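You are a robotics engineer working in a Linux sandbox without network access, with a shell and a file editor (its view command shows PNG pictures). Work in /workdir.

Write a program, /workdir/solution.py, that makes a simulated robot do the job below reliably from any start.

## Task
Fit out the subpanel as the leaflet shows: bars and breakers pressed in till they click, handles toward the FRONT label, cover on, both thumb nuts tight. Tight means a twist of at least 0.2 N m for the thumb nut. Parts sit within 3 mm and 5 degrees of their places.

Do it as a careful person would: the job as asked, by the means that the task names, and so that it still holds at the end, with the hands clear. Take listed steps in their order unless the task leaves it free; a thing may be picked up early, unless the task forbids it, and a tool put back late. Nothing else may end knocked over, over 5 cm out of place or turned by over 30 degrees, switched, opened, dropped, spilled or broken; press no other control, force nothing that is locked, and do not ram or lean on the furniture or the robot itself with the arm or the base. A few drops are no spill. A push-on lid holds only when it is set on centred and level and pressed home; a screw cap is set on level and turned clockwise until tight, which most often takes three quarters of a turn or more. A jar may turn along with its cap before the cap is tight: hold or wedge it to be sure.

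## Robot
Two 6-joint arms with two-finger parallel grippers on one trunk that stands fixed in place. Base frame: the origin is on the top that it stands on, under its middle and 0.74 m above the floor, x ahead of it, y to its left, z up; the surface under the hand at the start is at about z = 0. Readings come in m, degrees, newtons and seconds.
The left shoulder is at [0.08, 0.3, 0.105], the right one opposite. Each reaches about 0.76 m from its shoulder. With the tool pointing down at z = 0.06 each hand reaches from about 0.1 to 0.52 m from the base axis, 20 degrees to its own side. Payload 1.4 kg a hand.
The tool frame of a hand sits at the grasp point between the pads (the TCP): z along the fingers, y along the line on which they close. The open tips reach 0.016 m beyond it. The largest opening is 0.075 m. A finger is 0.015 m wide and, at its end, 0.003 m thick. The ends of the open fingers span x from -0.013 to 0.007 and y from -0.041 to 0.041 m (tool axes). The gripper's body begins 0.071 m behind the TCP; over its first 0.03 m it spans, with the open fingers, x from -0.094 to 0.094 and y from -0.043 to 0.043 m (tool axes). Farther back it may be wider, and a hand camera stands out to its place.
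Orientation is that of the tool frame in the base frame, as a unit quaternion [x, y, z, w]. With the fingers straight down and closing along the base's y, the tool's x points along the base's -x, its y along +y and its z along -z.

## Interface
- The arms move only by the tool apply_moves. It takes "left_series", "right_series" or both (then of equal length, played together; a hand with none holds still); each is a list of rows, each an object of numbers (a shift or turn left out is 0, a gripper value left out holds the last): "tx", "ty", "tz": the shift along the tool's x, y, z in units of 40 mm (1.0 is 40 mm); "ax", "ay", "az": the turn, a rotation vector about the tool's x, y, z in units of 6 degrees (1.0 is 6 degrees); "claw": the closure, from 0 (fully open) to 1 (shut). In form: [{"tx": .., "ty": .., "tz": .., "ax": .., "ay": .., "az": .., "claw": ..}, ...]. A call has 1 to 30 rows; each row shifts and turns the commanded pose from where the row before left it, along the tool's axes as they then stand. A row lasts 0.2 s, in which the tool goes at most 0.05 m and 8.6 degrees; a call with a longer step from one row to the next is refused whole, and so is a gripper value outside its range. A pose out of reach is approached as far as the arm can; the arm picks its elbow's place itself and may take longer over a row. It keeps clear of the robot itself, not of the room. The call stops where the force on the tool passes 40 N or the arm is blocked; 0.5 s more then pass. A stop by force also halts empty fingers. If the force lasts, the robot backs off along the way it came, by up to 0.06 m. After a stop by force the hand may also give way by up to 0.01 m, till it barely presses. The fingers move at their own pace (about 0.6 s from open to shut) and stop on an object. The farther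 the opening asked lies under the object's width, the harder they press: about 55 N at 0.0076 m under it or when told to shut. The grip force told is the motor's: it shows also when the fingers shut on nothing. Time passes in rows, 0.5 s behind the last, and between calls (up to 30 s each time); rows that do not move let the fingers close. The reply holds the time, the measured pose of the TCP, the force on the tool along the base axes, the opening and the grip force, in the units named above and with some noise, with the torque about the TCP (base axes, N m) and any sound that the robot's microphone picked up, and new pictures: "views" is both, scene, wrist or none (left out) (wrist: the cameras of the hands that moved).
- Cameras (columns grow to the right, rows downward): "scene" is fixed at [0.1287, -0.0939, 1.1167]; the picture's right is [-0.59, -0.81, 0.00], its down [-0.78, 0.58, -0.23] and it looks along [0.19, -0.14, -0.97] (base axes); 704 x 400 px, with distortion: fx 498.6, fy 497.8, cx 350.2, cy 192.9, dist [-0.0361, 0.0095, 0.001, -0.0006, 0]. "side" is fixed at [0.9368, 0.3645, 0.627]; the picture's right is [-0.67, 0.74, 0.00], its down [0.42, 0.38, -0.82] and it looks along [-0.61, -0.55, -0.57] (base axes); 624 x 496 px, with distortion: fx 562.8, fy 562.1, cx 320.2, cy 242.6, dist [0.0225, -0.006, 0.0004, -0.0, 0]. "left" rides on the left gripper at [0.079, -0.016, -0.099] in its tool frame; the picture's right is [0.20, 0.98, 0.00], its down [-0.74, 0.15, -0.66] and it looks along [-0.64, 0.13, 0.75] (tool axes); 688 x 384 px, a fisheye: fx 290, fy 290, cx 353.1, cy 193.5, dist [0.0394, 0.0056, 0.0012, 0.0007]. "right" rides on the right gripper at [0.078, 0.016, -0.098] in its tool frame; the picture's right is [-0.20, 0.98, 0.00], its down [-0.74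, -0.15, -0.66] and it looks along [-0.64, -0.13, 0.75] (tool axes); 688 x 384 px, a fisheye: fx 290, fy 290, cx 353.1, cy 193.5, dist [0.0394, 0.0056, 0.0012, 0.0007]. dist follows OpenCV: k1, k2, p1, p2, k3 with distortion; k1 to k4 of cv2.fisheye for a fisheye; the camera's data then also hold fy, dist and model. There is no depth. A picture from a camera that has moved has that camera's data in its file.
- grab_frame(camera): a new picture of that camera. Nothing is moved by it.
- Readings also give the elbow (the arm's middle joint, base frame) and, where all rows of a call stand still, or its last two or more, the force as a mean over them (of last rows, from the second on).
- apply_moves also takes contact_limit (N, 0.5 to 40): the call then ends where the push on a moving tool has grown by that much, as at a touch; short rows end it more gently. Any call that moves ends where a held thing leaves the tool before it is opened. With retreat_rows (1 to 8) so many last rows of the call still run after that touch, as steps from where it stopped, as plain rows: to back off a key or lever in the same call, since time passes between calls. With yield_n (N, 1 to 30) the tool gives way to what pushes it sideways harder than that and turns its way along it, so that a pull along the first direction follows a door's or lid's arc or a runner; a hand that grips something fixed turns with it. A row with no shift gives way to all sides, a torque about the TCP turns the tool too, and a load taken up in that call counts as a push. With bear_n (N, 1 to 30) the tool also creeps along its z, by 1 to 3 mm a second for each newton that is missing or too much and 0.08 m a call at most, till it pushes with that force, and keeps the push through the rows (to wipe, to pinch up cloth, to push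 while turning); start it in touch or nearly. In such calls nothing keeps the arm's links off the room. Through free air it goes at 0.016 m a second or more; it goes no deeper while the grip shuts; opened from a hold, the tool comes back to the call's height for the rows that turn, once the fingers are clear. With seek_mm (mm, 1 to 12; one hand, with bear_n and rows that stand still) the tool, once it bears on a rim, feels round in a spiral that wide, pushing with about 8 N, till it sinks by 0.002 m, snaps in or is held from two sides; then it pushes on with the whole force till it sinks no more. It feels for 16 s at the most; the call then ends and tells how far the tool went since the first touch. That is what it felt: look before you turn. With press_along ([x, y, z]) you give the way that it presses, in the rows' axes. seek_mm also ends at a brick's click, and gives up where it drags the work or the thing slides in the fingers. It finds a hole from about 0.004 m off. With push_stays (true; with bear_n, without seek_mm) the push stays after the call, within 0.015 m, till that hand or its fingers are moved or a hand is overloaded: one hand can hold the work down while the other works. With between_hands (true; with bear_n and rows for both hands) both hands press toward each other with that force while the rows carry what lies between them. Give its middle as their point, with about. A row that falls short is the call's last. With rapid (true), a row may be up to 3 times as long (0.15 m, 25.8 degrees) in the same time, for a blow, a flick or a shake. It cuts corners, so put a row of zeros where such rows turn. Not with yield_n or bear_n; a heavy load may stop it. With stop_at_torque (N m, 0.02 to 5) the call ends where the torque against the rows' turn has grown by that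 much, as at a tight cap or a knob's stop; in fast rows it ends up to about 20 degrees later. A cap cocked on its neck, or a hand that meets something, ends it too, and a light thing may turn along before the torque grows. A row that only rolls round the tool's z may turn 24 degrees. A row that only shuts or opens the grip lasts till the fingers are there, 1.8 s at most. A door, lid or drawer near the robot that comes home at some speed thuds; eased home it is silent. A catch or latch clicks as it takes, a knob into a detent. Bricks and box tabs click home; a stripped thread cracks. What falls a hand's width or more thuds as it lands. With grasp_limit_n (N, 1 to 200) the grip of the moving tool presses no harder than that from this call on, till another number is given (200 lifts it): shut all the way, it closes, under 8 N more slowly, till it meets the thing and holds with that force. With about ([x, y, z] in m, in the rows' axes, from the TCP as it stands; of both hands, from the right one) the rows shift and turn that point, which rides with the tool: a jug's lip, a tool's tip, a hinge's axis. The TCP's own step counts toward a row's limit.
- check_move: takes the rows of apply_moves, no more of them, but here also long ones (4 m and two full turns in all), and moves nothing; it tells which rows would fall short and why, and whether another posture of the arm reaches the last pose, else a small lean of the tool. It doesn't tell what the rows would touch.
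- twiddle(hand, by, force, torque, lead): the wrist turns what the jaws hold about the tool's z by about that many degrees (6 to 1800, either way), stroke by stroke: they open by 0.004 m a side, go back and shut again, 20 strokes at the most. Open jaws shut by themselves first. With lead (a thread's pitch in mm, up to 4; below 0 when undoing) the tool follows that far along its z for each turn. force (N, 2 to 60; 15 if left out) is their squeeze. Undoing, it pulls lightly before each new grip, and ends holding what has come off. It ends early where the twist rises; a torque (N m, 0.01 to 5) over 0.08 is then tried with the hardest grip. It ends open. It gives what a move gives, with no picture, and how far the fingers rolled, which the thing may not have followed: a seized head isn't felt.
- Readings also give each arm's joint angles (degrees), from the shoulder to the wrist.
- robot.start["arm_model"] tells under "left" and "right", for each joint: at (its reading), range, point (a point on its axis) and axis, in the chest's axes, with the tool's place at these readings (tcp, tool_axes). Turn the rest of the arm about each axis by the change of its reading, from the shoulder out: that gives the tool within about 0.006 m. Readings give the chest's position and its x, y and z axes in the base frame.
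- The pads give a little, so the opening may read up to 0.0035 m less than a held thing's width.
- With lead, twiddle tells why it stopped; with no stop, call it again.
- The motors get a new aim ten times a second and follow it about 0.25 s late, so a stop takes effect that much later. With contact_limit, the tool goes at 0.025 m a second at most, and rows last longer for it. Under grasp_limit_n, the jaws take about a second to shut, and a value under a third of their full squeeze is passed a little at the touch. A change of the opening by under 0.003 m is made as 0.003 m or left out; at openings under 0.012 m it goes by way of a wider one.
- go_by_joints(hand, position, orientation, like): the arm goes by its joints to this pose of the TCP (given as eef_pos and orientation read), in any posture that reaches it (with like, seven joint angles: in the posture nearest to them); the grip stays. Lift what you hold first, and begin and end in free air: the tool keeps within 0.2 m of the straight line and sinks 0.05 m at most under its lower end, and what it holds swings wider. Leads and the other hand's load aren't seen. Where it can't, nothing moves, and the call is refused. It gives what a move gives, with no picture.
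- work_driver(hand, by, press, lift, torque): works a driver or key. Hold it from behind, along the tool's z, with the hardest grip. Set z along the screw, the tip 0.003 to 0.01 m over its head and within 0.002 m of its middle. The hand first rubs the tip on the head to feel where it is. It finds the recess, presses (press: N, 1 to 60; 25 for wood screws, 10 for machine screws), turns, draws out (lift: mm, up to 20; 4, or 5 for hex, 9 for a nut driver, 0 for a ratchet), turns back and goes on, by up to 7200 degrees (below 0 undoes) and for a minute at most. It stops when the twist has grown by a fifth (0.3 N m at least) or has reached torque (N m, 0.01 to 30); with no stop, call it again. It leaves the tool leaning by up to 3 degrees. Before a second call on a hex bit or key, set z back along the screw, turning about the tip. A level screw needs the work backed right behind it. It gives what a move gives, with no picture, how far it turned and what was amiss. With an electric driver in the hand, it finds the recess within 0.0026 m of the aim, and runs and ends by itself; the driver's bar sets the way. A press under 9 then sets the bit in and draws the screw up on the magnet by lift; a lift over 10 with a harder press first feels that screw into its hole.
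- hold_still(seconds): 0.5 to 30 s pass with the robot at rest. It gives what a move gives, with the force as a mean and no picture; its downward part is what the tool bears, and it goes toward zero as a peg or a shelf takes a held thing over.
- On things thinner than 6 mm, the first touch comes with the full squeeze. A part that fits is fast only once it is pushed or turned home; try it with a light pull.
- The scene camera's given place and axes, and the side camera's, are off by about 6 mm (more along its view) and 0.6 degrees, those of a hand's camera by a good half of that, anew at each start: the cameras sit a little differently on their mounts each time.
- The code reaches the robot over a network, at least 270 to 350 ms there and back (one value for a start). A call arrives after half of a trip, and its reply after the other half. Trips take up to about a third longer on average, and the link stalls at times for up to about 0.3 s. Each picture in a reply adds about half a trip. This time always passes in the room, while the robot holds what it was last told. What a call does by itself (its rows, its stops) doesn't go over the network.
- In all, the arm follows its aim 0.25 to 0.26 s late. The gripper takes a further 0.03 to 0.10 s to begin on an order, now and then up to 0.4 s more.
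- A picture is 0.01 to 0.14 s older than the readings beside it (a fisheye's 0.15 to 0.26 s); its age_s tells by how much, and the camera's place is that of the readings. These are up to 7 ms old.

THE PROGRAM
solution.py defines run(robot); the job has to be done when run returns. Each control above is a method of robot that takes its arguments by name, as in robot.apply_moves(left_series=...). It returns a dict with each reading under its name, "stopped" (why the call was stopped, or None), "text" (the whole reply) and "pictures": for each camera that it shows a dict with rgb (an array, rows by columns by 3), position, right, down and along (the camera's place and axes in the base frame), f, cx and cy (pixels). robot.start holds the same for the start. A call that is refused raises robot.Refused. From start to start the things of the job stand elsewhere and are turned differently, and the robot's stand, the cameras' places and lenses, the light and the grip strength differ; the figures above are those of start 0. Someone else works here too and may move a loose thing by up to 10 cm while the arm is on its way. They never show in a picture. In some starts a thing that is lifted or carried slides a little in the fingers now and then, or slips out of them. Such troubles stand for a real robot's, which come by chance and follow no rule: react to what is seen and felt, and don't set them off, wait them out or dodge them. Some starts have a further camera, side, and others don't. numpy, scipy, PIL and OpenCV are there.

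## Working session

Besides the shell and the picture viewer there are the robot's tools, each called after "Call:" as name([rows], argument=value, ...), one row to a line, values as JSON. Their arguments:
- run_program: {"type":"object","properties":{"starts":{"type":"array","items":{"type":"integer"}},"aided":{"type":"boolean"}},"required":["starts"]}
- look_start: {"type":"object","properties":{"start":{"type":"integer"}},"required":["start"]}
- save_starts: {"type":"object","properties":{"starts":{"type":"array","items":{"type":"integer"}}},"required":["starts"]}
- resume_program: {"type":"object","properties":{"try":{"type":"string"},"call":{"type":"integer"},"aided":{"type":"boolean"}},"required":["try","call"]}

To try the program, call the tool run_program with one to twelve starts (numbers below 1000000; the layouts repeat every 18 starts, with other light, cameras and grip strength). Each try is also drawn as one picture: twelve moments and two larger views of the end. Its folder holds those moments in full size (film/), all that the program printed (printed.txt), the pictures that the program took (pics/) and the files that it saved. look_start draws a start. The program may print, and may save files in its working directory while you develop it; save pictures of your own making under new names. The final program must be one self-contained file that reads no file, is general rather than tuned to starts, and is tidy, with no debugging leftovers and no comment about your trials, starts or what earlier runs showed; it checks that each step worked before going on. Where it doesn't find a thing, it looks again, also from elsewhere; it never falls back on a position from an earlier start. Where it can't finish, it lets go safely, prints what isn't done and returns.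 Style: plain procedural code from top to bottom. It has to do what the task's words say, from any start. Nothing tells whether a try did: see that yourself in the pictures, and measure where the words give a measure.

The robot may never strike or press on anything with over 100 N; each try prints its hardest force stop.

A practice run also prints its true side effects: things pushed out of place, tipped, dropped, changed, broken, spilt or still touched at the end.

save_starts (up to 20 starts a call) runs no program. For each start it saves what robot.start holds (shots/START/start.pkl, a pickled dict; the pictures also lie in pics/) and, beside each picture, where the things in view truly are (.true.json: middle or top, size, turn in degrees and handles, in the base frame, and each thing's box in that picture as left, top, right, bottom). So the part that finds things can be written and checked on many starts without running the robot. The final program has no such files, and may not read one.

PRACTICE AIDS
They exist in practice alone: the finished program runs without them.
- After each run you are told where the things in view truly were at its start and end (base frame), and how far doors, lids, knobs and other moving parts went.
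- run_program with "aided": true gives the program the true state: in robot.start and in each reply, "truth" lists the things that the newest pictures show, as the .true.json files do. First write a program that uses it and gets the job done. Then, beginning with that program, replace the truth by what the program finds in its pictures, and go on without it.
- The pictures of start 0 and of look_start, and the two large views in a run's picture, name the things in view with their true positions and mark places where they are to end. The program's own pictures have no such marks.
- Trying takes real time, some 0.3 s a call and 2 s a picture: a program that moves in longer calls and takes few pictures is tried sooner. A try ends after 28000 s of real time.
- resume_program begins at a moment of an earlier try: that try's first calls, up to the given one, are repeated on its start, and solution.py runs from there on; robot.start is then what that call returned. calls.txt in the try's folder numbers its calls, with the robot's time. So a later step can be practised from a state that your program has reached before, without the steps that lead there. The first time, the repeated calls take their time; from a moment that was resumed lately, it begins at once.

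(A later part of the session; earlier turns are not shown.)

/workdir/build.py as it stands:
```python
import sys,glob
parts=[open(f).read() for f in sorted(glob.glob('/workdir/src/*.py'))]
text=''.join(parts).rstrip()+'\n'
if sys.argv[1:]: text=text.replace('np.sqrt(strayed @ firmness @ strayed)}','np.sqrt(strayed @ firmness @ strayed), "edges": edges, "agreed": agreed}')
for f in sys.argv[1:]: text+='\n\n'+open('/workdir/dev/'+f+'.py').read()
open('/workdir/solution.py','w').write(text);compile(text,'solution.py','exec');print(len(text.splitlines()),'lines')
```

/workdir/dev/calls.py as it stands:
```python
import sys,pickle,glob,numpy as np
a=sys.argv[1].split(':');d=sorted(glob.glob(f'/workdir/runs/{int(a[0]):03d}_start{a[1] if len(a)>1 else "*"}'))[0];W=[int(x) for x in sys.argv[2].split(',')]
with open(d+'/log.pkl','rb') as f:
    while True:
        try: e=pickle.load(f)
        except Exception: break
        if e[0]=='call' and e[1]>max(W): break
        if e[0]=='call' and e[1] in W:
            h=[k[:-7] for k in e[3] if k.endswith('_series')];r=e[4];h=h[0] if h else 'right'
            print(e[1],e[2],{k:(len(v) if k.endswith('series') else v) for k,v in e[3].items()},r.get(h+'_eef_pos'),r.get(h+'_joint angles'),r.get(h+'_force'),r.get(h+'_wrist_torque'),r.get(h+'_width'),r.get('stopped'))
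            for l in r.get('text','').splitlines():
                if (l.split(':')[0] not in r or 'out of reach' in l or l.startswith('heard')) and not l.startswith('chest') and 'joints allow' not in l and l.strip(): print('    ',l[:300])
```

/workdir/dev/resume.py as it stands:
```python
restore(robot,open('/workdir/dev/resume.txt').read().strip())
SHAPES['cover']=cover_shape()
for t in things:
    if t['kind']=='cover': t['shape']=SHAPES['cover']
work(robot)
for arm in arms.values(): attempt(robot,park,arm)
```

Call:
run_program(starts=[99,100,84,98,91,123,86,85])

```text
start 99: the program ran to its end; ended at 2213 s after 834 calls; force stops 0; side effects: none; picture: runs/038_start99/film.png
truly, at the start (base frame, m): subpanel enclosure middle [0.21, -0.038, 0.033], turned -93.0 degrees; panel cover middle [0.437, -0.055, 0.01], turned -100.0 degrees; brass ground bar middle [0.477, 0.21, 0.008], turned -90.0 degrees; silver neutral bar middle [0.463, -0.305, 0.008], turned -84.0 degrees; green double breaker middle [0.392, -0.288, 0.033], turned -95.0 degrees; red twenty amp breaker middle [0.177, 0.169, 0.033], turned -90.0 degrees; red twenty amp breaker middle [0.253, -0.249, 0.033], turned -89.0 degrees; blue fifteen amp breaker middle [0.275, 0.178, 0.033], turned -93.0 degrees; yellow twenty five amp breaker middle [0.382, 0.176, 0.033], turned -89.0 degrees; blue fifteen amp breaker middle [0.263, -0.302, 0.033], turned -94.0 degrees; blue fifteen amp breaker middle [0.203, 0.289, 0.012], turned 107.0 degrees; red twenty amp breaker middle [0.353, 0.22, 0.033], turned -91.0 degrees; yellow twenty five amp breaker middle [0.29, -0.375, 0.012], turned 140.0 degrees; red twenty amp breaker middle [0.341, 0.309, 0.033], turned -121.0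 degrees; blue fifteen amp breaker middle [0.403, -0.399, 0.033], turned -91.0 degrees; thumb nut middle [0.537, 0.244, 0.008], turned -118.0 degrees
truly, at the end (base frame, m): subpanel enclosure middle [0.21, -0.038, 0.033], turned -93.0 degrees; panel cover middle [0.209, -0.038, 0.062], turned -93.0 degrees; brass ground bar middle [0.15, -0.005, 0.038], turned -93.0 degrees; silver neutral bar middle [0.27, -0.072, 0.038], turned 86.0 degrees; green double breaker middle [0.217, 0.089, 0.043], turned -93.0 degrees; red twenty amp breaker middle [0.213, 0.025, 0.043], turned -91.0 degrees; red twenty amp breaker middle [0.206, -0.101, 0.043], turned -93.0 degrees; blue fifteen amp breaker middle [0.212, 0.0, 0.043], turned -93.0 degrees; yellow twenty five amp breaker middle [0.21, -0.025, 0.043], turned -93.0 degrees; blue fifteen amp breaker middle [0.209, -0.051, 0.043], turned -94.0 degrees; blue fifteen amp breaker middle [0.202, -0.178, 0.043], turned -95.0 degrees; red twenty amp breaker middle [0.215, 0.051, 0.043], turned -91.0 degrees; yellow twenty five amp breaker middle [0.205, -0.127, 0.043], turned -93.0 degrees; red twenty amp breaker middle [0.203, -0.152, 0.043], turned -95.0 degrees; blue fifteen amp breaker middle [0.208, -0.076, 0.043], turned -94.0 degrees; thumb nut middle [0.155, 0.115, 0.063], turned 180.0 degrees
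The subpanel is fitted out.

start 100: the program ran to its end; ended at 2095 s after 803 calls; force stops 0; side effects: none; picture: runs/038_start100/film.png
truly, at the start (base frame, m): subpanel enclosure middle [0.295, -0.29, 0.033], turned -90.0 degrees; panel cover middle [0.487, -0.317, 0.01], turned -89.0 degrees; brass ground bar middle [0.471, -0.088, 0.008], turned -99.0 degrees; silver neutral bar middle [0.442, -0.559, 0.008], turned -97.0 degrees; green double breaker middle [0.365, -0.542, 0.033], turned -67.0 degrees; red twenty amp breaker middle [0.202, -0.071, 0.033], turned -91.0 degrees; red twenty amp breaker middle [0.251, -0.506, 0.033], turned -82.0 degrees; blue fifteen amp breaker middle [0.265, -0.025, 0.033], turned -90.0 degrees; yellow twenty five amp breaker middle [0.369, -0.081, 0.012], turned 91.0 degrees; blue fifteen amp breaker middle [0.153, -0.561, 0.033], turned -69.0 degrees; blue fifteen amp breaker middle [0.187, 0.095, 0.012], turned -55.0 degrees; red twenty amp breaker middle [0.388, -0.019, 0.033], turned -84.0 degrees; yellow twenty five amp breaker middle [0.198, -0.617, 0.033], turned -89.0 degrees; red twenty amp breaker middle [0.375, 0.066, 0.033], turned -84.0 degrees; blue fifteen amp breaker middle [0.332, -0.625, 0.033], turned -71.0 degrees; thumb nut middle [0.556, -0.092, 0.008], turned -113.0 degrees
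truly, at the end (base frame, m): subpanel enclosure middle [0.295, -0.29, 0.033], turned -90.0 degrees; panel cover middle [0.295, -0.29, 0.062], turned -90.0 degrees; brass ground bar middle [0.233, -0.26, 0.038], turned 90.0 degrees; silver neutral bar middle [0.357, -0.32, 0.038], turned -90.0 degrees; green double breaker middle [0.295, -0.163, 0.043], turned -90.0 degrees; red twenty amp breaker middle [0.295, -0.227, 0.043], turned -91.0 degrees; red twenty amp breaker middle [0.295, -0.201, 0.043], turned -90.0 degrees; blue fifteen amp breaker middle [0.295, -0.252, 0.043], turned -90.0 degrees; yellow twenty five amp breaker middle [0.295, -0.277, 0.043], turned -91.0 degrees; blue fifteen amp breaker middle [0.295, -0.328, 0.043], turned -89.0 degrees; blue fifteen amp breaker middle [0.295, -0.43, 0.043], turned -90.0 degrees; red twenty amp breaker middle [0.295, -0.354, 0.043], turned -90.0 degrees; yellow twenty five amp breaker middle [0.295, -0.379, 0.043], turned -90.0 degrees; red twenty amp breaker middle [0.295, -0.404, 0.043], turned -91.0 degrees; blue fifteen amp breaker middle [0.295, -0.303, 0.043], turned -90.0 degrees; thumb nut middle [0.359, -0.44, 0.063], turned -52.0 degrees
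Setback: the green part is not seen where it should be
Setback: the fingers did not get round the part
The subpanel is fitted out.

start 84: the program ran to its end; ended at 1961 s after 763 calls; force stops 0; side effects: none; picture: runs/038_start84/film.png
truly, at the start (base frame, m): subpanel enclosure middle [0.258, -0.34, 0.033], turned -83.0 degrees; panel cover middle [0.488, -0.349, 0.01], turned -87.0 degrees; brass ground bar middle [0.413, -0.004, 0.008], turned -110.0 degrees; silver neutral bar middle [0.472, -0.637, 0.005], turned 104.0 degrees; green double breaker middle [0.378, -0.605, 0.033], turned -89.0 degrees; red twenty amp breaker middle [0.189, -0.126, 0.033], turned -96.0 degrees; red twenty amp breaker middle [0.264, -0.558, 0.033], turned -91.0 degrees; blue fifteen amp breaker middle [0.289, -0.086, 0.033], turned -98.0 degrees; yellow twenty five amp breaker middle [0.383, -0.134, 0.033], turned -90.0 degrees; blue fifteen amp breaker middle [0.27, -0.618, 0.033], turned -85.0 degrees; blue fifteen amp breaker middle [0.176, -0.02, 0.033], turned -116.0 degrees; red twenty amp breaker middle [0.401, -0.081, 0.033], turned -103.0 degrees; yellow twenty five amp breaker middle [0.138, -0.598, 0.033], turned -97.0 degrees; red twenty amp breaker middle [0.307, -0.004, 0.033], turned -117.0 degrees; blue fifteen amp breaker middle [0.392, -0.679, 0.033], turned -77.0 degrees; thumb nut middle [0.456, -0.135, 0.008], turned -110.0 degrees
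truly, at the end (base frame, m): subpanel enclosure middle [0.258, -0.34, 0.033], turned -83.0 degrees; panel cover middle [0.258, -0.339, 0.062], turned -83.0 degrees; brass ground bar middle [0.193, -0.318, 0.038], turned 97.0 degrees; silver neutral bar middle [0.324, -0.362, 0.038], turned 97.0 degrees; green double breaker middle [0.243, -0.214, 0.043], turned -83.0 degrees; red twenty amp breaker middle [0.251, -0.277, 0.043], turned -83.0 degrees; red twenty amp breaker middle [0.272, -0.453, 0.043], turned -83.0 degrees; blue fifteen amp breaker middle [0.263, -0.378, 0.043], turned -83.0 degrees; yellow twenty five amp breaker middle [0.257, -0.327, 0.043], turned -83.0 degrees; blue fifteen amp breaker middle [0.275, -0.479, 0.043], turned -83.0 degrees; blue fifteen amp breaker middle [0.26, -0.353, 0.043], turned -83.0 degrees; red twenty amp breaker middle [0.248, -0.252, 0.043], turned -83.0 degrees; yellow twenty five amp breaker middle [0.269, -0.428, 0.043], turned -84.0 degrees; red twenty amp breaker middle [0.266, -0.403, 0.043], turned -83.0 degrees; blue fifteen amp breaker middle [0.254, -0.302, 0.043], turned -83.0 degrees; thumb nut middle [0.34, -0.481, 0.063], turned -68.0 degrees
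The subpanel is fitted out.

start 98: the program ran to its end; ended at 1850 s after 698 calls; force stops 0; side effects: none; picture: runs/038_start98/film.png
truly, at the start (base frame, m): subpanel enclosure middle [0.299, -0.292, 0.033], turned -93.0 degrees; panel cover middle [0.495, -0.29, 0.01], turned -90.0 degrees; brass ground bar middle [0.48, 0.018, 0.008], turned -65.0 degrees; silver neutral bar middle [0.474, -0.599, 0.008], turned -112.0 degrees; green double breaker middle [0.395, -0.544, 0.033], turned -84.0 degrees; red twenty amp breaker middle [0.143, -0.089, 0.033], turned -67.0 degrees; red twenty amp breaker middle [0.133, -0.45, 0.033], turned -66.0 degrees; blue fifteen amp breaker middle [0.236, -0.063, 0.012], turned -97.0 degrees; yellow twenty five amp breaker middle [0.392, -0.079, 0.033], turned -79.0 degrees; blue fifteen amp breaker middle [0.228, -0.522, 0.033], turned -99.0 degrees; blue fifteen amp breaker middle [0.262, 0.037, 0.033], turned -108.0 degrees; red twenty amp breaker middle [0.402, -0.019, 0.033], turned -83.0 degrees; yellow twenty five amp breaker middle [0.208, -0.602, 0.033], turned -70.0 degrees; red twenty amp breaker middle [0.395, 0.041, 0.033], turned -77.0 degrees; blue fifteen amp breaker middle [0.392, -0.635, 0.012], turned 16.0 degrees; thumb nut middle [0.537, -0.063, 0.008], turned -164.0 degrees
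truly, at the end (base frame, m): subpanel enclosure middle [0.299, -0.292, 0.033], turned -93.0 degrees; panel cover middle [0.3, -0.291, 0.062], turned -93.0 degrees; brass ground bar middle [0.239, -0.259, 0.038], turned -93.0 degrees; silver neutral bar middle [0.36, -0.325, 0.038], turned -93.0 degrees; green double breaker middle [0.305, -0.165, 0.043], turned -93.0 degrees; red twenty amp breaker middle [0.302, -0.228, 0.043], turned -93.0 degrees; red twenty amp breaker middle [0.296, -0.355, 0.043], turned -93.0 degrees; blue fifteen amp breaker middle [0.299, -0.304, 0.043], turned -93.0 degrees; yellow twenty five amp breaker middle [0.3, -0.279, 0.043], turned -93.0 degrees; blue fifteen amp breaker middle [0.297, -0.33, 0.043], turned -93.0 degrees; blue fifteen amp breaker middle [0.301, -0.254, 0.043], turned -93.0 degrees; red twenty amp breaker middle [0.304, -0.203, 0.043], turned -93.0 degrees; yellow twenty five amp breaker middle [0.295, -0.38, 0.043], turned -93.0 degrees; red twenty amp breaker middle [0.294, -0.406, 0.043], turned -93.0 degrees; blue fifteen amp breaker middle [0.293, -0.431, 0.043], turned -93.0 degrees; thumb nut middle [0.243, -0.139, 0.063], turned 180.0 degrees
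The subpanel is fitted out.

start 91: the program ran to its end; ended at 2228 s after 803 calls; force stops 0; side effects: none; picture: runs/038_start91/film.png
truly, at the start (base frame, m): subpanel enclosure middle [0.245, -0.34, 0.033], turned -90.0 degrees; panel cover middle [0.445, -0.34, 0.01], turned -90.0 degrees; brass ground bar middle [0.393, -0.106, 0.008], turned -69.0 degrees; silver neutral bar middle [0.416, -0.645, 0.008], turned -81.0 degrees; green double breaker middle [0.324, -0.575, 0.033], turned -80.0 degrees; red twenty amp breaker middle [0.216, -0.129, 0.033], turned -84.0 degrees; red twenty amp breaker middle [0.203, -0.545, 0.012], turned -100.0 degrees; blue fifteen amp breaker middle [0.139, -0.072, 0.033], turned -104.0 degrees; yellow twenty five amp breaker middle [0.314, -0.12, 0.012], turned -86.0 degrees; blue fifteen amp breaker middle [0.088, -0.611, 0.033], turned 91.0 degrees; blue fifteen amp breaker middle [0.16, 0.02, 0.033], turned -101.0 degrees; red twenty amp breaker middle [0.311, -0.07, 0.033], turned -94.0 degrees; yellow twenty five amp breaker middle [0.195, -0.654, 0.012], turned -120.0 degrees; red twenty amp breaker middle [0.28, 0.031, 0.033], turned -123.0 degrees; blue fifteen amp breaker middle [0.342, -0.655, 0.033], turned -60.0 degrees; thumb nut middle [0.461, -0.108, 0.008], turned -122.0 degrees
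truly, at the end (base frame, m): subpanel enclosure middle [0.245, -0.34, 0.033], turned -90.0 degrees; panel cover middle [0.245, -0.339, 0.062], turned -90.0 degrees; brass ground bar middle [0.183, -0.31, 0.038], turned 90.0 degrees; silver neutral bar middle [0.307, -0.37, 0.038], turned -90.0 degrees; green double breaker middle [0.245, -0.213, 0.043], turned -91.0 degrees; red twenty amp breaker middle [0.245, -0.251, 0.043], turned -90.0 degrees; red twenty amp breaker middle [0.245, -0.404, 0.043], turned -90.0 degrees; blue fifteen amp breaker middle [0.245, -0.302, 0.043], turned -90.0 degrees; yellow twenty five amp breaker middle [0.245, -0.429, 0.043], turned -89.0 degrees; blue fifteen amp breaker middle [0.245, -0.378, 0.043], turned -92.0 degrees; blue fifteen amp breaker middle [0.245, -0.353, 0.043], turned -91.0 degrees; red twenty amp breaker middle [0.245, -0.277, 0.043], turned -90.0 degrees; yellow twenty five amp breaker middle [0.245, -0.327, 0.043], turned -90.0 degrees; red twenty amp breaker middle [0.245, -0.454, 0.043], turned -89.0 degrees; blue fifteen amp breaker middle [0.245, -0.48, 0.043], turned -89.0 degrees; thumb nut middle [0.309, -0.49, 0.063], turned -147.0 degrees
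Setback: the fingers did not get round the part
Setback: no part that is due is found within reach
The subpanel is fitted out.

start 123: the program ran to its end; ended at 2432 s after 875 calls; force stops 0; side effects: none; picture: runs/038_start123/film.png
truly, at the start (base frame, m): subpanel enclosure middle [0.207, -0.302, 0.033], turned -90.0 degrees; panel cover middle [0.395, -0.29, 0.01], turned -90.0 degrees; brass ground bar middle [0.364, -0.056, 0.008], turned -81.0 degrees; silver neutral bar middle [0.394, -0.544, 0.008], turned -74.0 degrees; green double breaker middle [0.299, -0.537, 0.033], turned -86.0 degrees; red twenty amp breaker middle [0.141, -0.082, 0.012], turned 82.0 degrees; red twenty amp breaker middle [0.177, -0.514, 0.033], turned -87.0 degrees; blue fifteen amp breaker middle [0.152, -0.019, 0.033], turned -93.0 degrees; yellow twenty five amp breaker middle [0.241, -0.077, 0.033], turned -101.0 degrees; blue fifteen amp breaker middle [0.198, -0.561, 0.033], turned -84.0 degrees; blue fifteen amp breaker middle [0.136, 0.074, 0.033], turned -89.0 degrees; red twenty amp breaker middle [0.264, -0.016, 0.033], turned -95.0 degrees; yellow twenty five amp breaker middle [0.077, -0.51, 0.033], turned -69.0 degrees; red twenty amp breaker middle [0.336, 0.041, 0.033], turned -94.0 degrees; blue fifteen amp breaker middle [0.268, -0.633, 0.012], turned 178.0 degrees; thumb nut middle [0.441, -0.014, 0.008], turned 134.0 degrees
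truly, at the end (base frame, m): subpanel enclosure middle [0.207, -0.302, 0.033], turned -90.0 degrees; panel cover middle [0.206, -0.302, 0.062], turned -90.0 degrees; brass ground bar middle [0.145, -0.272, 0.038], turned -89.0 degrees; silver neutral bar middle [0.269, -0.332, 0.038], turned -90.0 degrees; green double breaker middle [0.206, -0.175, 0.043], turned -90.0 degrees; red twenty amp breaker middle [0.207, -0.366, 0.043], turned -90.0 degrees; red twenty amp breaker middle [0.206, -0.239, 0.043], turned -89.0 degrees; blue fifteen amp breaker middle [0.207, -0.442, 0.043], turned -90.0 degrees; yellow twenty five amp breaker middle [0.207, -0.391, 0.043], turned -91.0 degrees; blue fifteen amp breaker middle [0.207, -0.34, 0.043], turned -90.0 degrees; blue fifteen amp breaker middle [0.207, -0.264, 0.043], turned -90.0 degrees; red twenty amp breaker middle [0.206, -0.213, 0.043], turned -90.0 degrees; yellow twenty five amp breaker middle [0.207, -0.289, 0.043], turned -91.0 degrees; red twenty amp breaker middle [0.207, -0.416, 0.043], turned -92.0 degrees; blue fifteen amp breaker middle [0.207, -0.315, 0.043], turned -90.0 degrees; thumb nut middle [0.271, -0.452, 0.063], turned 52.0 degrees
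Setback: the red part is not of the colour, or not the way round, that it seemed
The subpanel is fitted out.

start 86: the program ran to its end; ended at 2305 s after 836 calls; force stops 0; side effects: none; picture: runs/038_start86/film.png
truly, at the start (base frame, m): subpanel enclosure middle [0.294, -0.029, 0.033], turned -90.0 degrees; panel cover middle [0.487, -0.045, 0.01], turned -90.0 degrees; brass ground bar middle [0.469, 0.225, 0.008], turned -88.0 degrees; silver neutral bar middle [0.492, -0.31, 0.008], turned -75.0 degrees; green double breaker middle [0.381, -0.261, 0.033], turned -92.0 degrees; red twenty amp breaker middle [0.144, 0.049, 0.033], turned -101.0 degrees; red twenty amp breaker middle [0.245, -0.243, 0.033], turned -71.0 degrees; blue fifteen amp breaker middle [0.151, 0.137, 0.033], turned -86.0 degrees; yellow twenty five amp breaker middle [0.336, 0.173, 0.033], turned -92.0 degrees; blue fifteen amp breaker middle [0.261, -0.297, 0.033], turned -87.0 degrees; blue fifteen amp breaker middle [0.242, 0.242, 0.033], turned -58.0 degrees; red twenty amp breaker middle [0.406, 0.23, 0.033], turned -85.0 degrees; yellow twenty five amp breaker middle [0.178, -0.372, 0.012], turned 153.0 degrees; red twenty amp breaker middle [0.294, 0.331, 0.033], turned -70.0 degrees; blue fifteen amp breaker middle [0.387, -0.369, 0.012], turned -70.0 degrees; thumb nut middle [0.396, 0.285, 0.008], turned -93.0 degrees
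truly, at the end (base frame, m): subpanel enclosure middle [0.293, -0.029, 0.033], turned -90.0 degrees; panel cover middle [0.292, -0.03, 0.062], turned -90.0 degrees; brass ground bar middle [0.231, 0.001, 0.038], turned -90.0 degrees; silver neutral bar middle [0.355, -0.06, 0.038], turned -90.0 degrees; green double breaker middle [0.294, 0.098, 0.043], turned -91.0 degrees; red twenty amp breaker middle [0.292, -0.144, 0.043], turned -90.0 degrees; red twenty amp breaker middle [0.293, -0.093, 0.043], turned -90.0 degrees; blue fifteen amp breaker middle [0.293, -0.067, 0.043], turned -90.0 degrees; yellow twenty five amp breaker middle [0.293, -0.118, 0.043], turned -91.0 degrees; blue fifteen amp breaker middle [0.292, -0.169, 0.043], turned -90.0 degrees; blue fifteen amp breaker middle [0.293, 0.009, 0.043], turned -90.0 degrees; red twenty amp breaker middle [0.294, 0.06, 0.043], turned -91.0 degrees; yellow twenty five amp breaker middle [0.293, -0.017, 0.043], turned -90.0 degrees; red twenty amp breaker middle [0.294, 0.034, 0.043], turned -90.0 degrees; blue fifteen amp breaker middle [0.293, -0.042, 0.043], turned -90.0 degrees; thumb nut middle [0.23, 0.121, 0.063], turned -56.0 degrees
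Setback: a part has slipped out of the fingers
The subpanel is fitted out.

start 85: the program ran to its end; ended at 1952 s after 724 calls; force stops 0; side effects: none; picture: runs/038_start85/film.png
truly, at the start (base frame, m): subpanel enclosure middle [0.253, -0.051, 0.033], turned -87.0 degrees; panel cover middle [0.45, -0.037, 0.01], turned -89.0 degrees; brass ground bar middle [0.457, 0.27, 0.008], turned -108.0 degrees; silver neutral bar middle [0.465, -0.312, 0.008], turned -95.0 degrees; green double breaker middle [0.395, -0.278, 0.033], turned -93.0 degrees; red twenty amp breaker middle [0.249, 0.175, 0.033], turned -107.0 degrees; red twenty amp breaker middle [0.267, -0.255, 0.033], turned -94.0 degrees; blue fifteen amp breaker middle [0.158, 0.183, 0.033], turned -124.0 degrees; yellow twenty five amp breaker middle [0.367, 0.176, 0.033], turned -89.0 degrees; blue fifteen amp breaker middle [0.235, -0.308, 0.033], turned -109.0 degrees; blue fifteen amp breaker middle [0.275, 0.27, 0.033], turned -102.0 degrees; red twenty amp breaker middle [0.379, 0.236, 0.033], turned -86.0 degrees; yellow twenty five amp breaker middle [0.284, -0.376, 0.033], turned -95.0 degrees; red twenty amp breaker middle [0.292, 0.336, 0.033], turned -60.0 degrees; blue fifteen amp breaker middle [0.387, -0.37, 0.033], turned -60.0 degrees; thumb nut middle [0.45, 0.189, 0.008], turned -107.0 degrees
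truly, at the end (base frame, m): subpanel enclosure middle [0.253, -0.051, 0.033], turned -88.0 degrees; panel cover middle [0.253, -0.05, 0.062], turned -88.0 degrees; brass ground bar middle [0.19, -0.023, 0.038], turned 93.0 degrees; silver neutral bar middle [0.317, -0.078, 0.038], turned 93.0 degrees; green double breaker middle [0.248, 0.076, 0.043], turned -88.0 degrees; red twenty amp breaker middle [0.25, 0.038, 0.043], turned -86.0 degrees; red twenty amp breaker middle [0.258, -0.165, 0.043], turned -89.0 degrees; blue fifteen amp breaker middle [0.254, -0.063, 0.043], turned -88.0 degrees; yellow twenty five amp breaker middle [0.253, -0.038, 0.043], turned -87.0 degrees; blue fifteen amp breaker middle [0.259, -0.19, 0.043], turned -88.0 degrees; blue fifteen amp breaker middle [0.252, -0.013, 0.043], turned -88.0 degrees; red twenty amp breaker middle [0.251, 0.013, 0.043], turned -87.0 degrees; yellow twenty five amp breaker middle [0.257, -0.139, 0.043], turned -88.0 degrees; red twenty amp breaker middle [0.256, -0.114, 0.043], turned -88.0 degrees; blue fifteen amp breaker middle [0.255, -0.089, 0.043], turned -88.0 degrees; thumb nut middle [0.183, 0.096, 0.063], turned -101.0 degrees
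The subpanel is fitted out.
```

```bash
cd /workdir && python dev/tv.py 038 | cut -c1-900; ls runs/038_start99/film | tr '\n' ' '; cat dev/fm.py
```

```text
038_start100 |0 SURVEY 47:real 217 |47 br0R >0 |74 si0R >1 |100 ye0R >10 |127 re0R >4 |157 bl0R >5 |181 re0R >3 |210 bl0R >8 |234 gr0R LOST green [ 367. -540.    0.] !237:green is not seen |240 SURVEY 246:real 583 |246 re0R >9 |272 bl0R >7 |300 re0L >t0 |319 re0R >11 |345 gr0R >t0 |361 gr0R >2 |389 bl2L !400:fingers did not get round |403 ye2R >t2 |423 ye2L >t0 |444 ye0R >6 |472 bl2R >t2 |491 bl2R >t0 |507 bl0R >12 |539 co0R >13 |571 nu0R/6 >14 596:tighten |662 nu0R >t0 |681 nu0R >t0 |697 nu0R >15 727:tighten !803:The subpanel is fitted out. END real 2120 cpu 211 t 2095

038_start123 |0 SURVEY 75:real 408 |75 si0R >1 |100 br0L/6 >0 |128 re0R >3 |158 ye0R >10 |181 re0R >t0 |198 re0R >11 |222 gr0R >t0 |239 gr0R >2 |266 bl0L >t0 |285 bl0R >12 |311 bl0R >t0 |327 bl0R >5 |350 re0R/6 >t0 |366 re0R >4 |389 bl0R/6 >t0 |405 bl0R >8 |431 ye0R/12 >t0 |447 ye0R >6 |473 bl2R !475:red is not of colour, or not way r |478 re2L >t2 |497 re2R >t0 |518 re0R >9 |547 bl2R >t2 |566 bl2R >t0 |582 bl0R >7 |606 co0R/6 >13 |629 nu0R >15 652:tighten |722 nu0R >t0 |740 nu0R >14 766:tighten !875:The subpanel is fitted out. END real 2470 cpu 319 t 2432

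038_start84 |0 SURVEY 48:real 252 |48 br0R >0 |78 si1R >t1 |94 si1R >t3 |111 si3L >t0 |132 si0R >1 |163 ye0R >10 |192 re0R >11 |216 bl0R >12 |240 bl0R >8 |265 bl0R >7 |295 gr0R >2 |324 ye0R >6 |350 re0R >3 |380 re0R >4 |409 re0R >9 |442 bl0R >t0 |458 bl0R >5 |485 co0R >13 |508 nu0R >15 541:tighten |610 nu0R/6 >14 675:tighten !763:The subpanel is fitted out. END real 2024 cpu 180 t 1961

038_start85 |0 SURVEY 58:real 301 |58 br0L >0 |86 si0R >1 |113 ye0R >10 |137 re0R >11 |162 bl0R >12 |186 re0L >3 |212 re0L >4 |240 bl0R >t0 |258 bl0R >8 |286 bl0R >t0 |305 bl0R >7 |329 gr0R >t0 |345 gr0L >2 |372 ye0R >t0 |392 ye0R >6 |420 bl0R >t0 |436 bl0R >5 |459 re0L >t0 |477 re0R >9 |504 co0R >13 |530 nu0R >15 556:tighten |626 nu0L >14 653:tighten !724:The subpanel is fitted out. END real 1927 cpu 205 t 1952

038_start86 |0 SURVEY 63:real 303 |63 si0R >1 |95 br0L/6 >0 |123 bl0R >12 |160 re0R >11 |191 re0R >9 |218 re0L >3 |249 bl0R >8 |283 bl0L >t0 LOST blue [129. 119.  40.] !295:a has slipped out of fingers |298 SURVEY 308:real 769 |308 ye0L >t0 |325 ye0R >10 |352 gr0R >t0 |369 gr0L >2 |401 re0L >t0 |418 re0L >4 |451 bl2R >t0 |469 bl0R >7 |497 ye2R >t0 |513 ye0R >6 |541 bl2L >t0 |561 bl0R >5 |595 co0R >13 |624 nu0L >14 650:tighten |722 nu0R >15 761:tighten !836:The subpanel is fitted out. END real 2271 cpu 243 t 2305

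038_start91 |0 SURVEY 70:real 310 |70 si0R !80:fingers did not get round |83 br0R >0 |112 si0R >1 |144 re0R >3 |167 gr0R >2 |199 bl0R >8 |231 re0R >4 |261 bl0R >5 |285 bl0R/6 >7 |313 bl0R/6 >12 |340 re0L >t0 |358 re0R >11 |388 ye2R >t0 |404 ye0R >10 |431 ye2R >t2 |447 ye2R >t0 |464 ye0R >6 LOST blue [ 210. -578.   12.] !488:no that is due is found within rea |491 SURVEY 513:real 1252 |513 re2R >t2 |529 re2R >t0 |545 re0R >9 |573 co0R >13 |596 nu0R >15 621:tighten |694 nu0R/6 >14 715:tighten !803:The subpanel is fitted out. END real 2174 cpu 216 t 2227

038_start98 |0 SURVEY 46:real 186 |46 si0R >1 |76 br0R/6 >0 |108 re0R >4 |141 ye0R >10 |168 bl0R >5 |193 bl0R >8 |217 ye0R >6 |241 re0R >3 |268 re0R/6 >11 |296 gr0R >2 |323 re0R >t0 |339 re0R >9 |364 bl2R >t0 |382 bl0R >12 |416 bl2L >t0 |435 bl0R >7 |461 co0R >13 |484 nu0R/6 >14 516:tighten |585 nu0R >t0 |602 nu0R >15 625:tighten !698:The subpanel is fitted out. END real 1875 cpu 172 t 1850

038_start99 |0 SURVEY 60:real 315 |60 br0L >0 |97 si0R >1 |132 re0R >9 |159 bl0R >8 |186 bl0R >7 |210 re0L >3 |242 bl0L >5 |270 ye0L >6 |302 re0L/6 >4 |325 gr0R >t0 |343 gr0L >2 |377 re0L >t0 |393 re0R >11 |421 ye2R >t2 |437 ye2R >t0 |454 ye0R >10 |483 bl2L/6 >t2 |503 bl2R >t0 |524 bl0R >12 |552 co0R >13 |576 nu0R >15 599:tighten |685 nu0L >14 728:tighten !834:The subpanel is fitted out. END real 2206 cpu 218 t 2212

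00_0s.png 01_60s.png 02_135s.png 03_233s.png 04_343s.png 05_539s.png 06_742s.png 07_972s.png 08_1199s.png 09_1484s.png 10_1829s.png 11_2213s.png # film crops:  python dev/fm.py RUNDIR x0 y0 x1 y1 zoom
import glob,cv2,numpy as np,sys
d=sys.argv[1];x0,y0,x1,y1=map(int,sys.argv[2:6]);z=float(sys.argv[6])
ims=[]
for f in sorted(glob.glob(f'/workdir/runs/{d}/film/*.png')):
    im=cv2.imread(f);sh=im.shape;im=cv2.resize(im[y0:y1,x0:x1],None,fx=z,fy=z,interpolation=cv2.INTER_CUBIC);cv2.putText(im,f.split('/')[-1][:-4],(5,20),0,.6,(0,255,255),2);ims.append(im)
print(sh);cv2.imwrite('/workdir/v/m1.png',np.vstack([np.hstack(ims[i:i+4]) for i in range(0,12,4)]))
```

View /workdir/runs/038_start91/film.png

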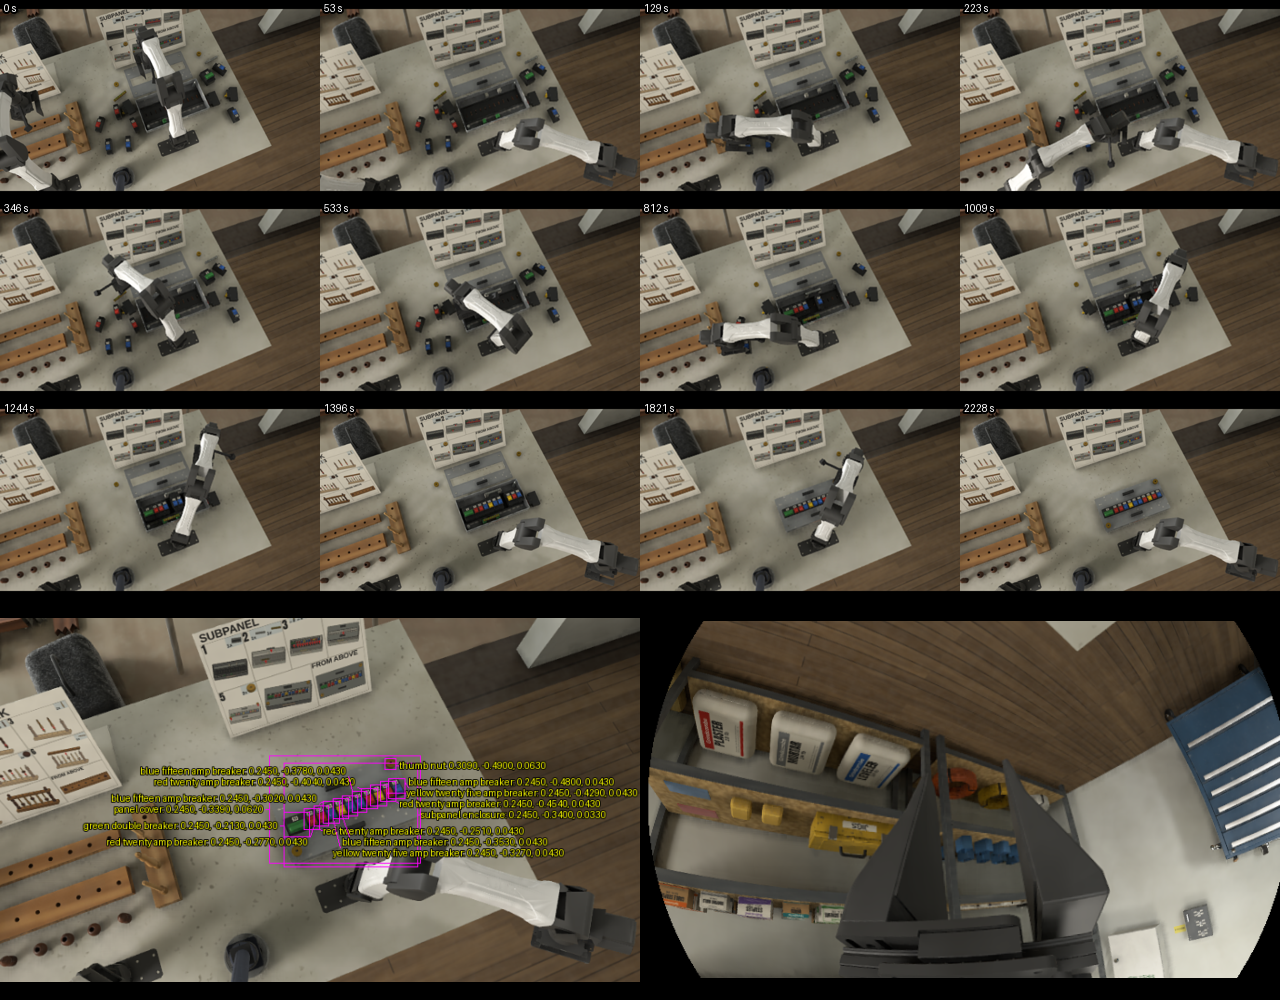

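```bash
cd /workdir && python dev/tv.py 038:100 234-247 | cut -c1-200; python dev/tv.py 038:100 389-403 | cut -c1-200; python dev/calls.py 038:100 394,395,396,397,398,399,400 | cut -c1-250; python dev/tv.py 038:91 70-83 | cut -c1-200; python dev/calls.py 038:91 75,76,77,78,79,80 | cut -c1-250; python dev/lg.py 038:100 235,236,237 "plain='both',cols=2,z=1.0"
```

```text
[234] look blu 0.86/1.3/578 enc 0.65/0.8/3411
[234] off [0.8 0.7 -0.2 0.8 -0.5 1.8]
[234] == green st0 [ 367 -540] right g0/0 cost 0.1 real 562 cpu 78 t 583
[236] look gre 0.04/4.3/1069 BAD
[237] look gre 0.00/0.7/1061 BAD
[237] LOST green [ 367. -540. 0.]
[237] PRINT Setback: the green part is not seen where it should be
[237] == draw back
[240] == survey ['green']
[242] inspect [ 450. -570.] 0
[244] found green green 0 0 [ 443 -561] su 0.86 sc 0.61
[246] surveyed missing [] real 583
[246] == red st0 [391 -15] right g1/0 cost 0.7 real 583 cpu 82 t 616
[389] look gre 0.88/0.9/773 enc 0.59/0.5/2553
[389] off [-0.3 0.5 -0.6 0.6 0.3 0.0]
[389] == blue st2 [211 76] left g26/0 cost 2.8 real 905 cpu 129 t 954
[393] look blu 0.95/3.6/962
[394] >> left hand out of reach approached as far as the arm can: row 3 (row 3: the arm would meet the robot's body; short by 0.006 m and 0 degrees)
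[395] look blu 0.97/1.6/977
[396] >> left hand out of reach approached as far as the arm can: row 1 (row 1: the arm would meet the robot's body; short by 0.005 m and 0 degrees)
[397] look blu 0.97/0.9/982
[398] >> left hand out of reach approached as far as the arm can: row 1 (row 1: the arm would meet the robot's body; short by 0.004 m and 1 degrees)
[399] look blu 0.96/0.8/982
[400] >> left hand out of reach approached as far as the arm can: row 2 (row 2: the arm would meet the robot's body; short by 0.006 m and 1 degrees)
[400] PRINT Setback: the fingers did not get round the part
[400] == draw back
[403] == yellow st2 [367 -45] right g65/0 cost 3.6 real 931 cpu 135 t 992
394 apply_moves {'left_series': 5} [0.1663, 0.1079, 0.0551] [68.8, -41.7, 0.0, 154.5, 26.3, 104.7, 17.3] [-0.1, -0.3, 1.1] [0.08, 0.04, -0.04] 0.0608 None
     left hand out of reach, approached as far as the arm can: row 3 (row 3: the arm would meet the robot's body; short by 0.006 m and 0.0 degrees)
395 apply_moves {'left_series': 1, 'views': 'wrist'} [0.1662, 0.1079, 0.0552] [68.8, -41.7, 0.0, 154.5, 26.3, 104.7, 17.3] [0.6, 0.0, 0.5] [0.04, 0.05, -0.04] 0.0608 None
396 apply_moves {'left_series': 5} [0.1659, 0.1081, 0.0541] [68.8, -41.7, 0.0, 154.7, 26.2, 104.8, 17.4] [0.4, 0.2, 1.4] [0.04, 0.01, -0.04] 0.0608 None
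     left hand out of reach, approached as far as the arm can: row 1 (row 1: the arm would meet the robot's body; short by 0.005 m and 0.0 degrees)
397 apply_moves {'left_series': 1, 'views': 'wrist'} [0.1658, 0.1081, 0.0541] [68.8, -41.7, 0.0, 154.7, 26.2, 104.8, 17.4] [1.1, -1.0, 0.5] [0.02, 0.03, -0.05] 0.0608 None
398 apply_moves {'left_series': 4} [0.1658, 0.1081, 0.054] [68.8, -41.7, 0.0, 154.7, 26.1, 104.8, 17.4] [1.1, -0.5, 0.3] [-0.01, 0.01, -0.01] 0.0608 None
     left hand out of reach, approached as far as the arm can: row 1 (row 1: the arm would meet the robot's body; short by 0.004 m and 1.0 degrees)
399 apply_moves {'left_series': 1, 'views': 'wrist'} [0.1658, 0.1082, 0.054] [68.8, -41.7, 0.0, 154.7, 26.1, 104.8, 17.4] [0.4, -0.6, 0.5] [0.02, 0.03, 0.01] 0.0608 None
400 apply_moves {'left_series': 7} [0.1657, 0.1082, 0.0539] [68.9, -41.7, 0.0, 154.8, 26.1, 104.8, 17.4] [0.7, -0.2, 0.7] [0.07, 0.0, -0.03] 0.0608 None
     left hand out of reach, approached as far as the arm can: row 2 (row 2: the arm would meet the robot's body; short by 0.006 m and 1.0 degrees)
[70] surveyed missing [] real 310
[70] == silver st0 [ 426 -645] right g2/0 cost 0.9 real 310 cpu 60 t 310
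[72] look sil 0.72/2.6/453
[74] look sil 0.73/3.5/508
[80] PRINT Setback: the fingers did not get round the part
[80] == draw back
[83] == brass st0 [ 402 -103] right g0/0 cost 0.8 real 325 cpu 61 t 339
75 apply_moves {'right_series': 6} [0.4105, -0.6454, 0.0229] [-44.8, 60.9, 0.0, 35.1, 77.4, 97.6, 33.9] [1.4, -0.5, 0.1] [0.03, 0.04, 0.0] 0.0273 None
76 apply_moves {'right_series': 4} [0.4148, -0.6505, 0.0417] [-44.9, 61.6, 0.0, 29.3, 80.3, 97.5, 33.9] [-2.5, 1.9, -0.7] [0.0, -0.01, 0.0] 0.0273 None
77 apply_moves {'right_series': 5} [0.4175, -0.6528, 0.0306] [-44.9, 65.4, 0.0, 24.5, 82.2, 97.5, 33.9] [-3.1, 1.6, -0.8] [-0.08, 0.01, -0.02] 0.0273 None
78 apply_moves {'right_series': 4} [0.4132, -0.6479, 0.0332] [-45.0, 59.4, 0.0, 35.5, 76.7, 97.2, 33.9] [2.9, -4.1, -0.3] [0.01, 0.03, -0.02] 0.0273 None
79 apply_moves {'right_series': 4} [0.4178, -0.6525, 0.0363] [-44.9, 60.7, 0.0, 32.3, 77.4, 97.3, 33.9] [-2.3, 2.0, 0.3] [0.02, 0.01, -0.01] 0.0273 None
80 apply_moves {'right_series': 3} [0.415, -0.6501, 0.0322] [-45.0, 60.8, 0.0, 33.0, 77.6, 97.3, 33.9] [2.1, -2.5, 0.9] [-0.02, -0.02, -0.01] 0.0273 None
```

View /workdir/v/m1.png

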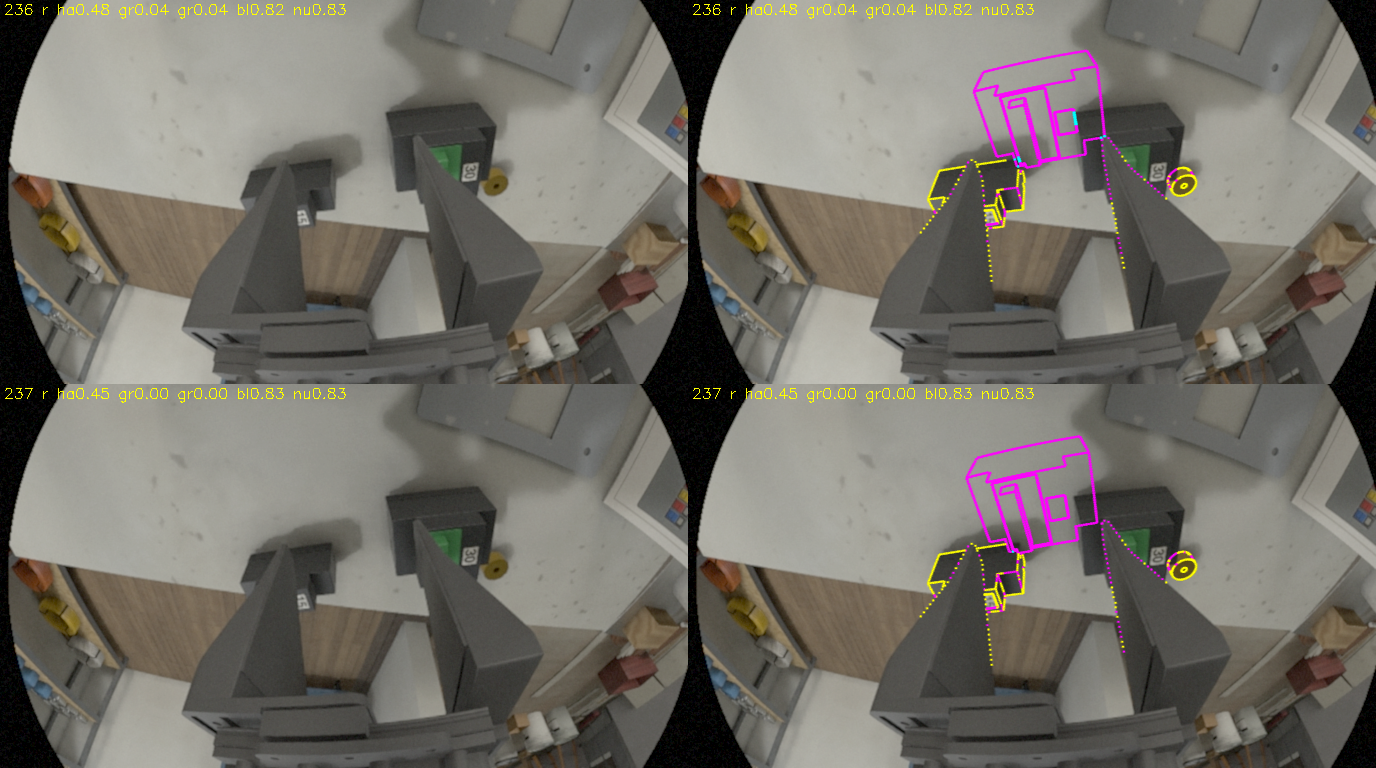

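```bash
cd /workdir && python build.py && python dev/lint.py; awk 'length>120' solution.py | wc -l; grep -n "open(\|pickle\|_CAP\|start [0-9]\|trial\|debug" solution.py; cp solution.py solution_clean_039.py
```

```text
2583 lines
keys once ['left', '_eef_pos', '_orientation', 'position', 'down', 'along', '_width', 'dist', ' ', 'pop', 'tx', 'ty', 'tz', 'ax', 'ay', 'az', 'claw', '_series', 'told', 'wrist', 'breaker', '_wrist_torque']
spacing 16 ------------------------ poses
0
```

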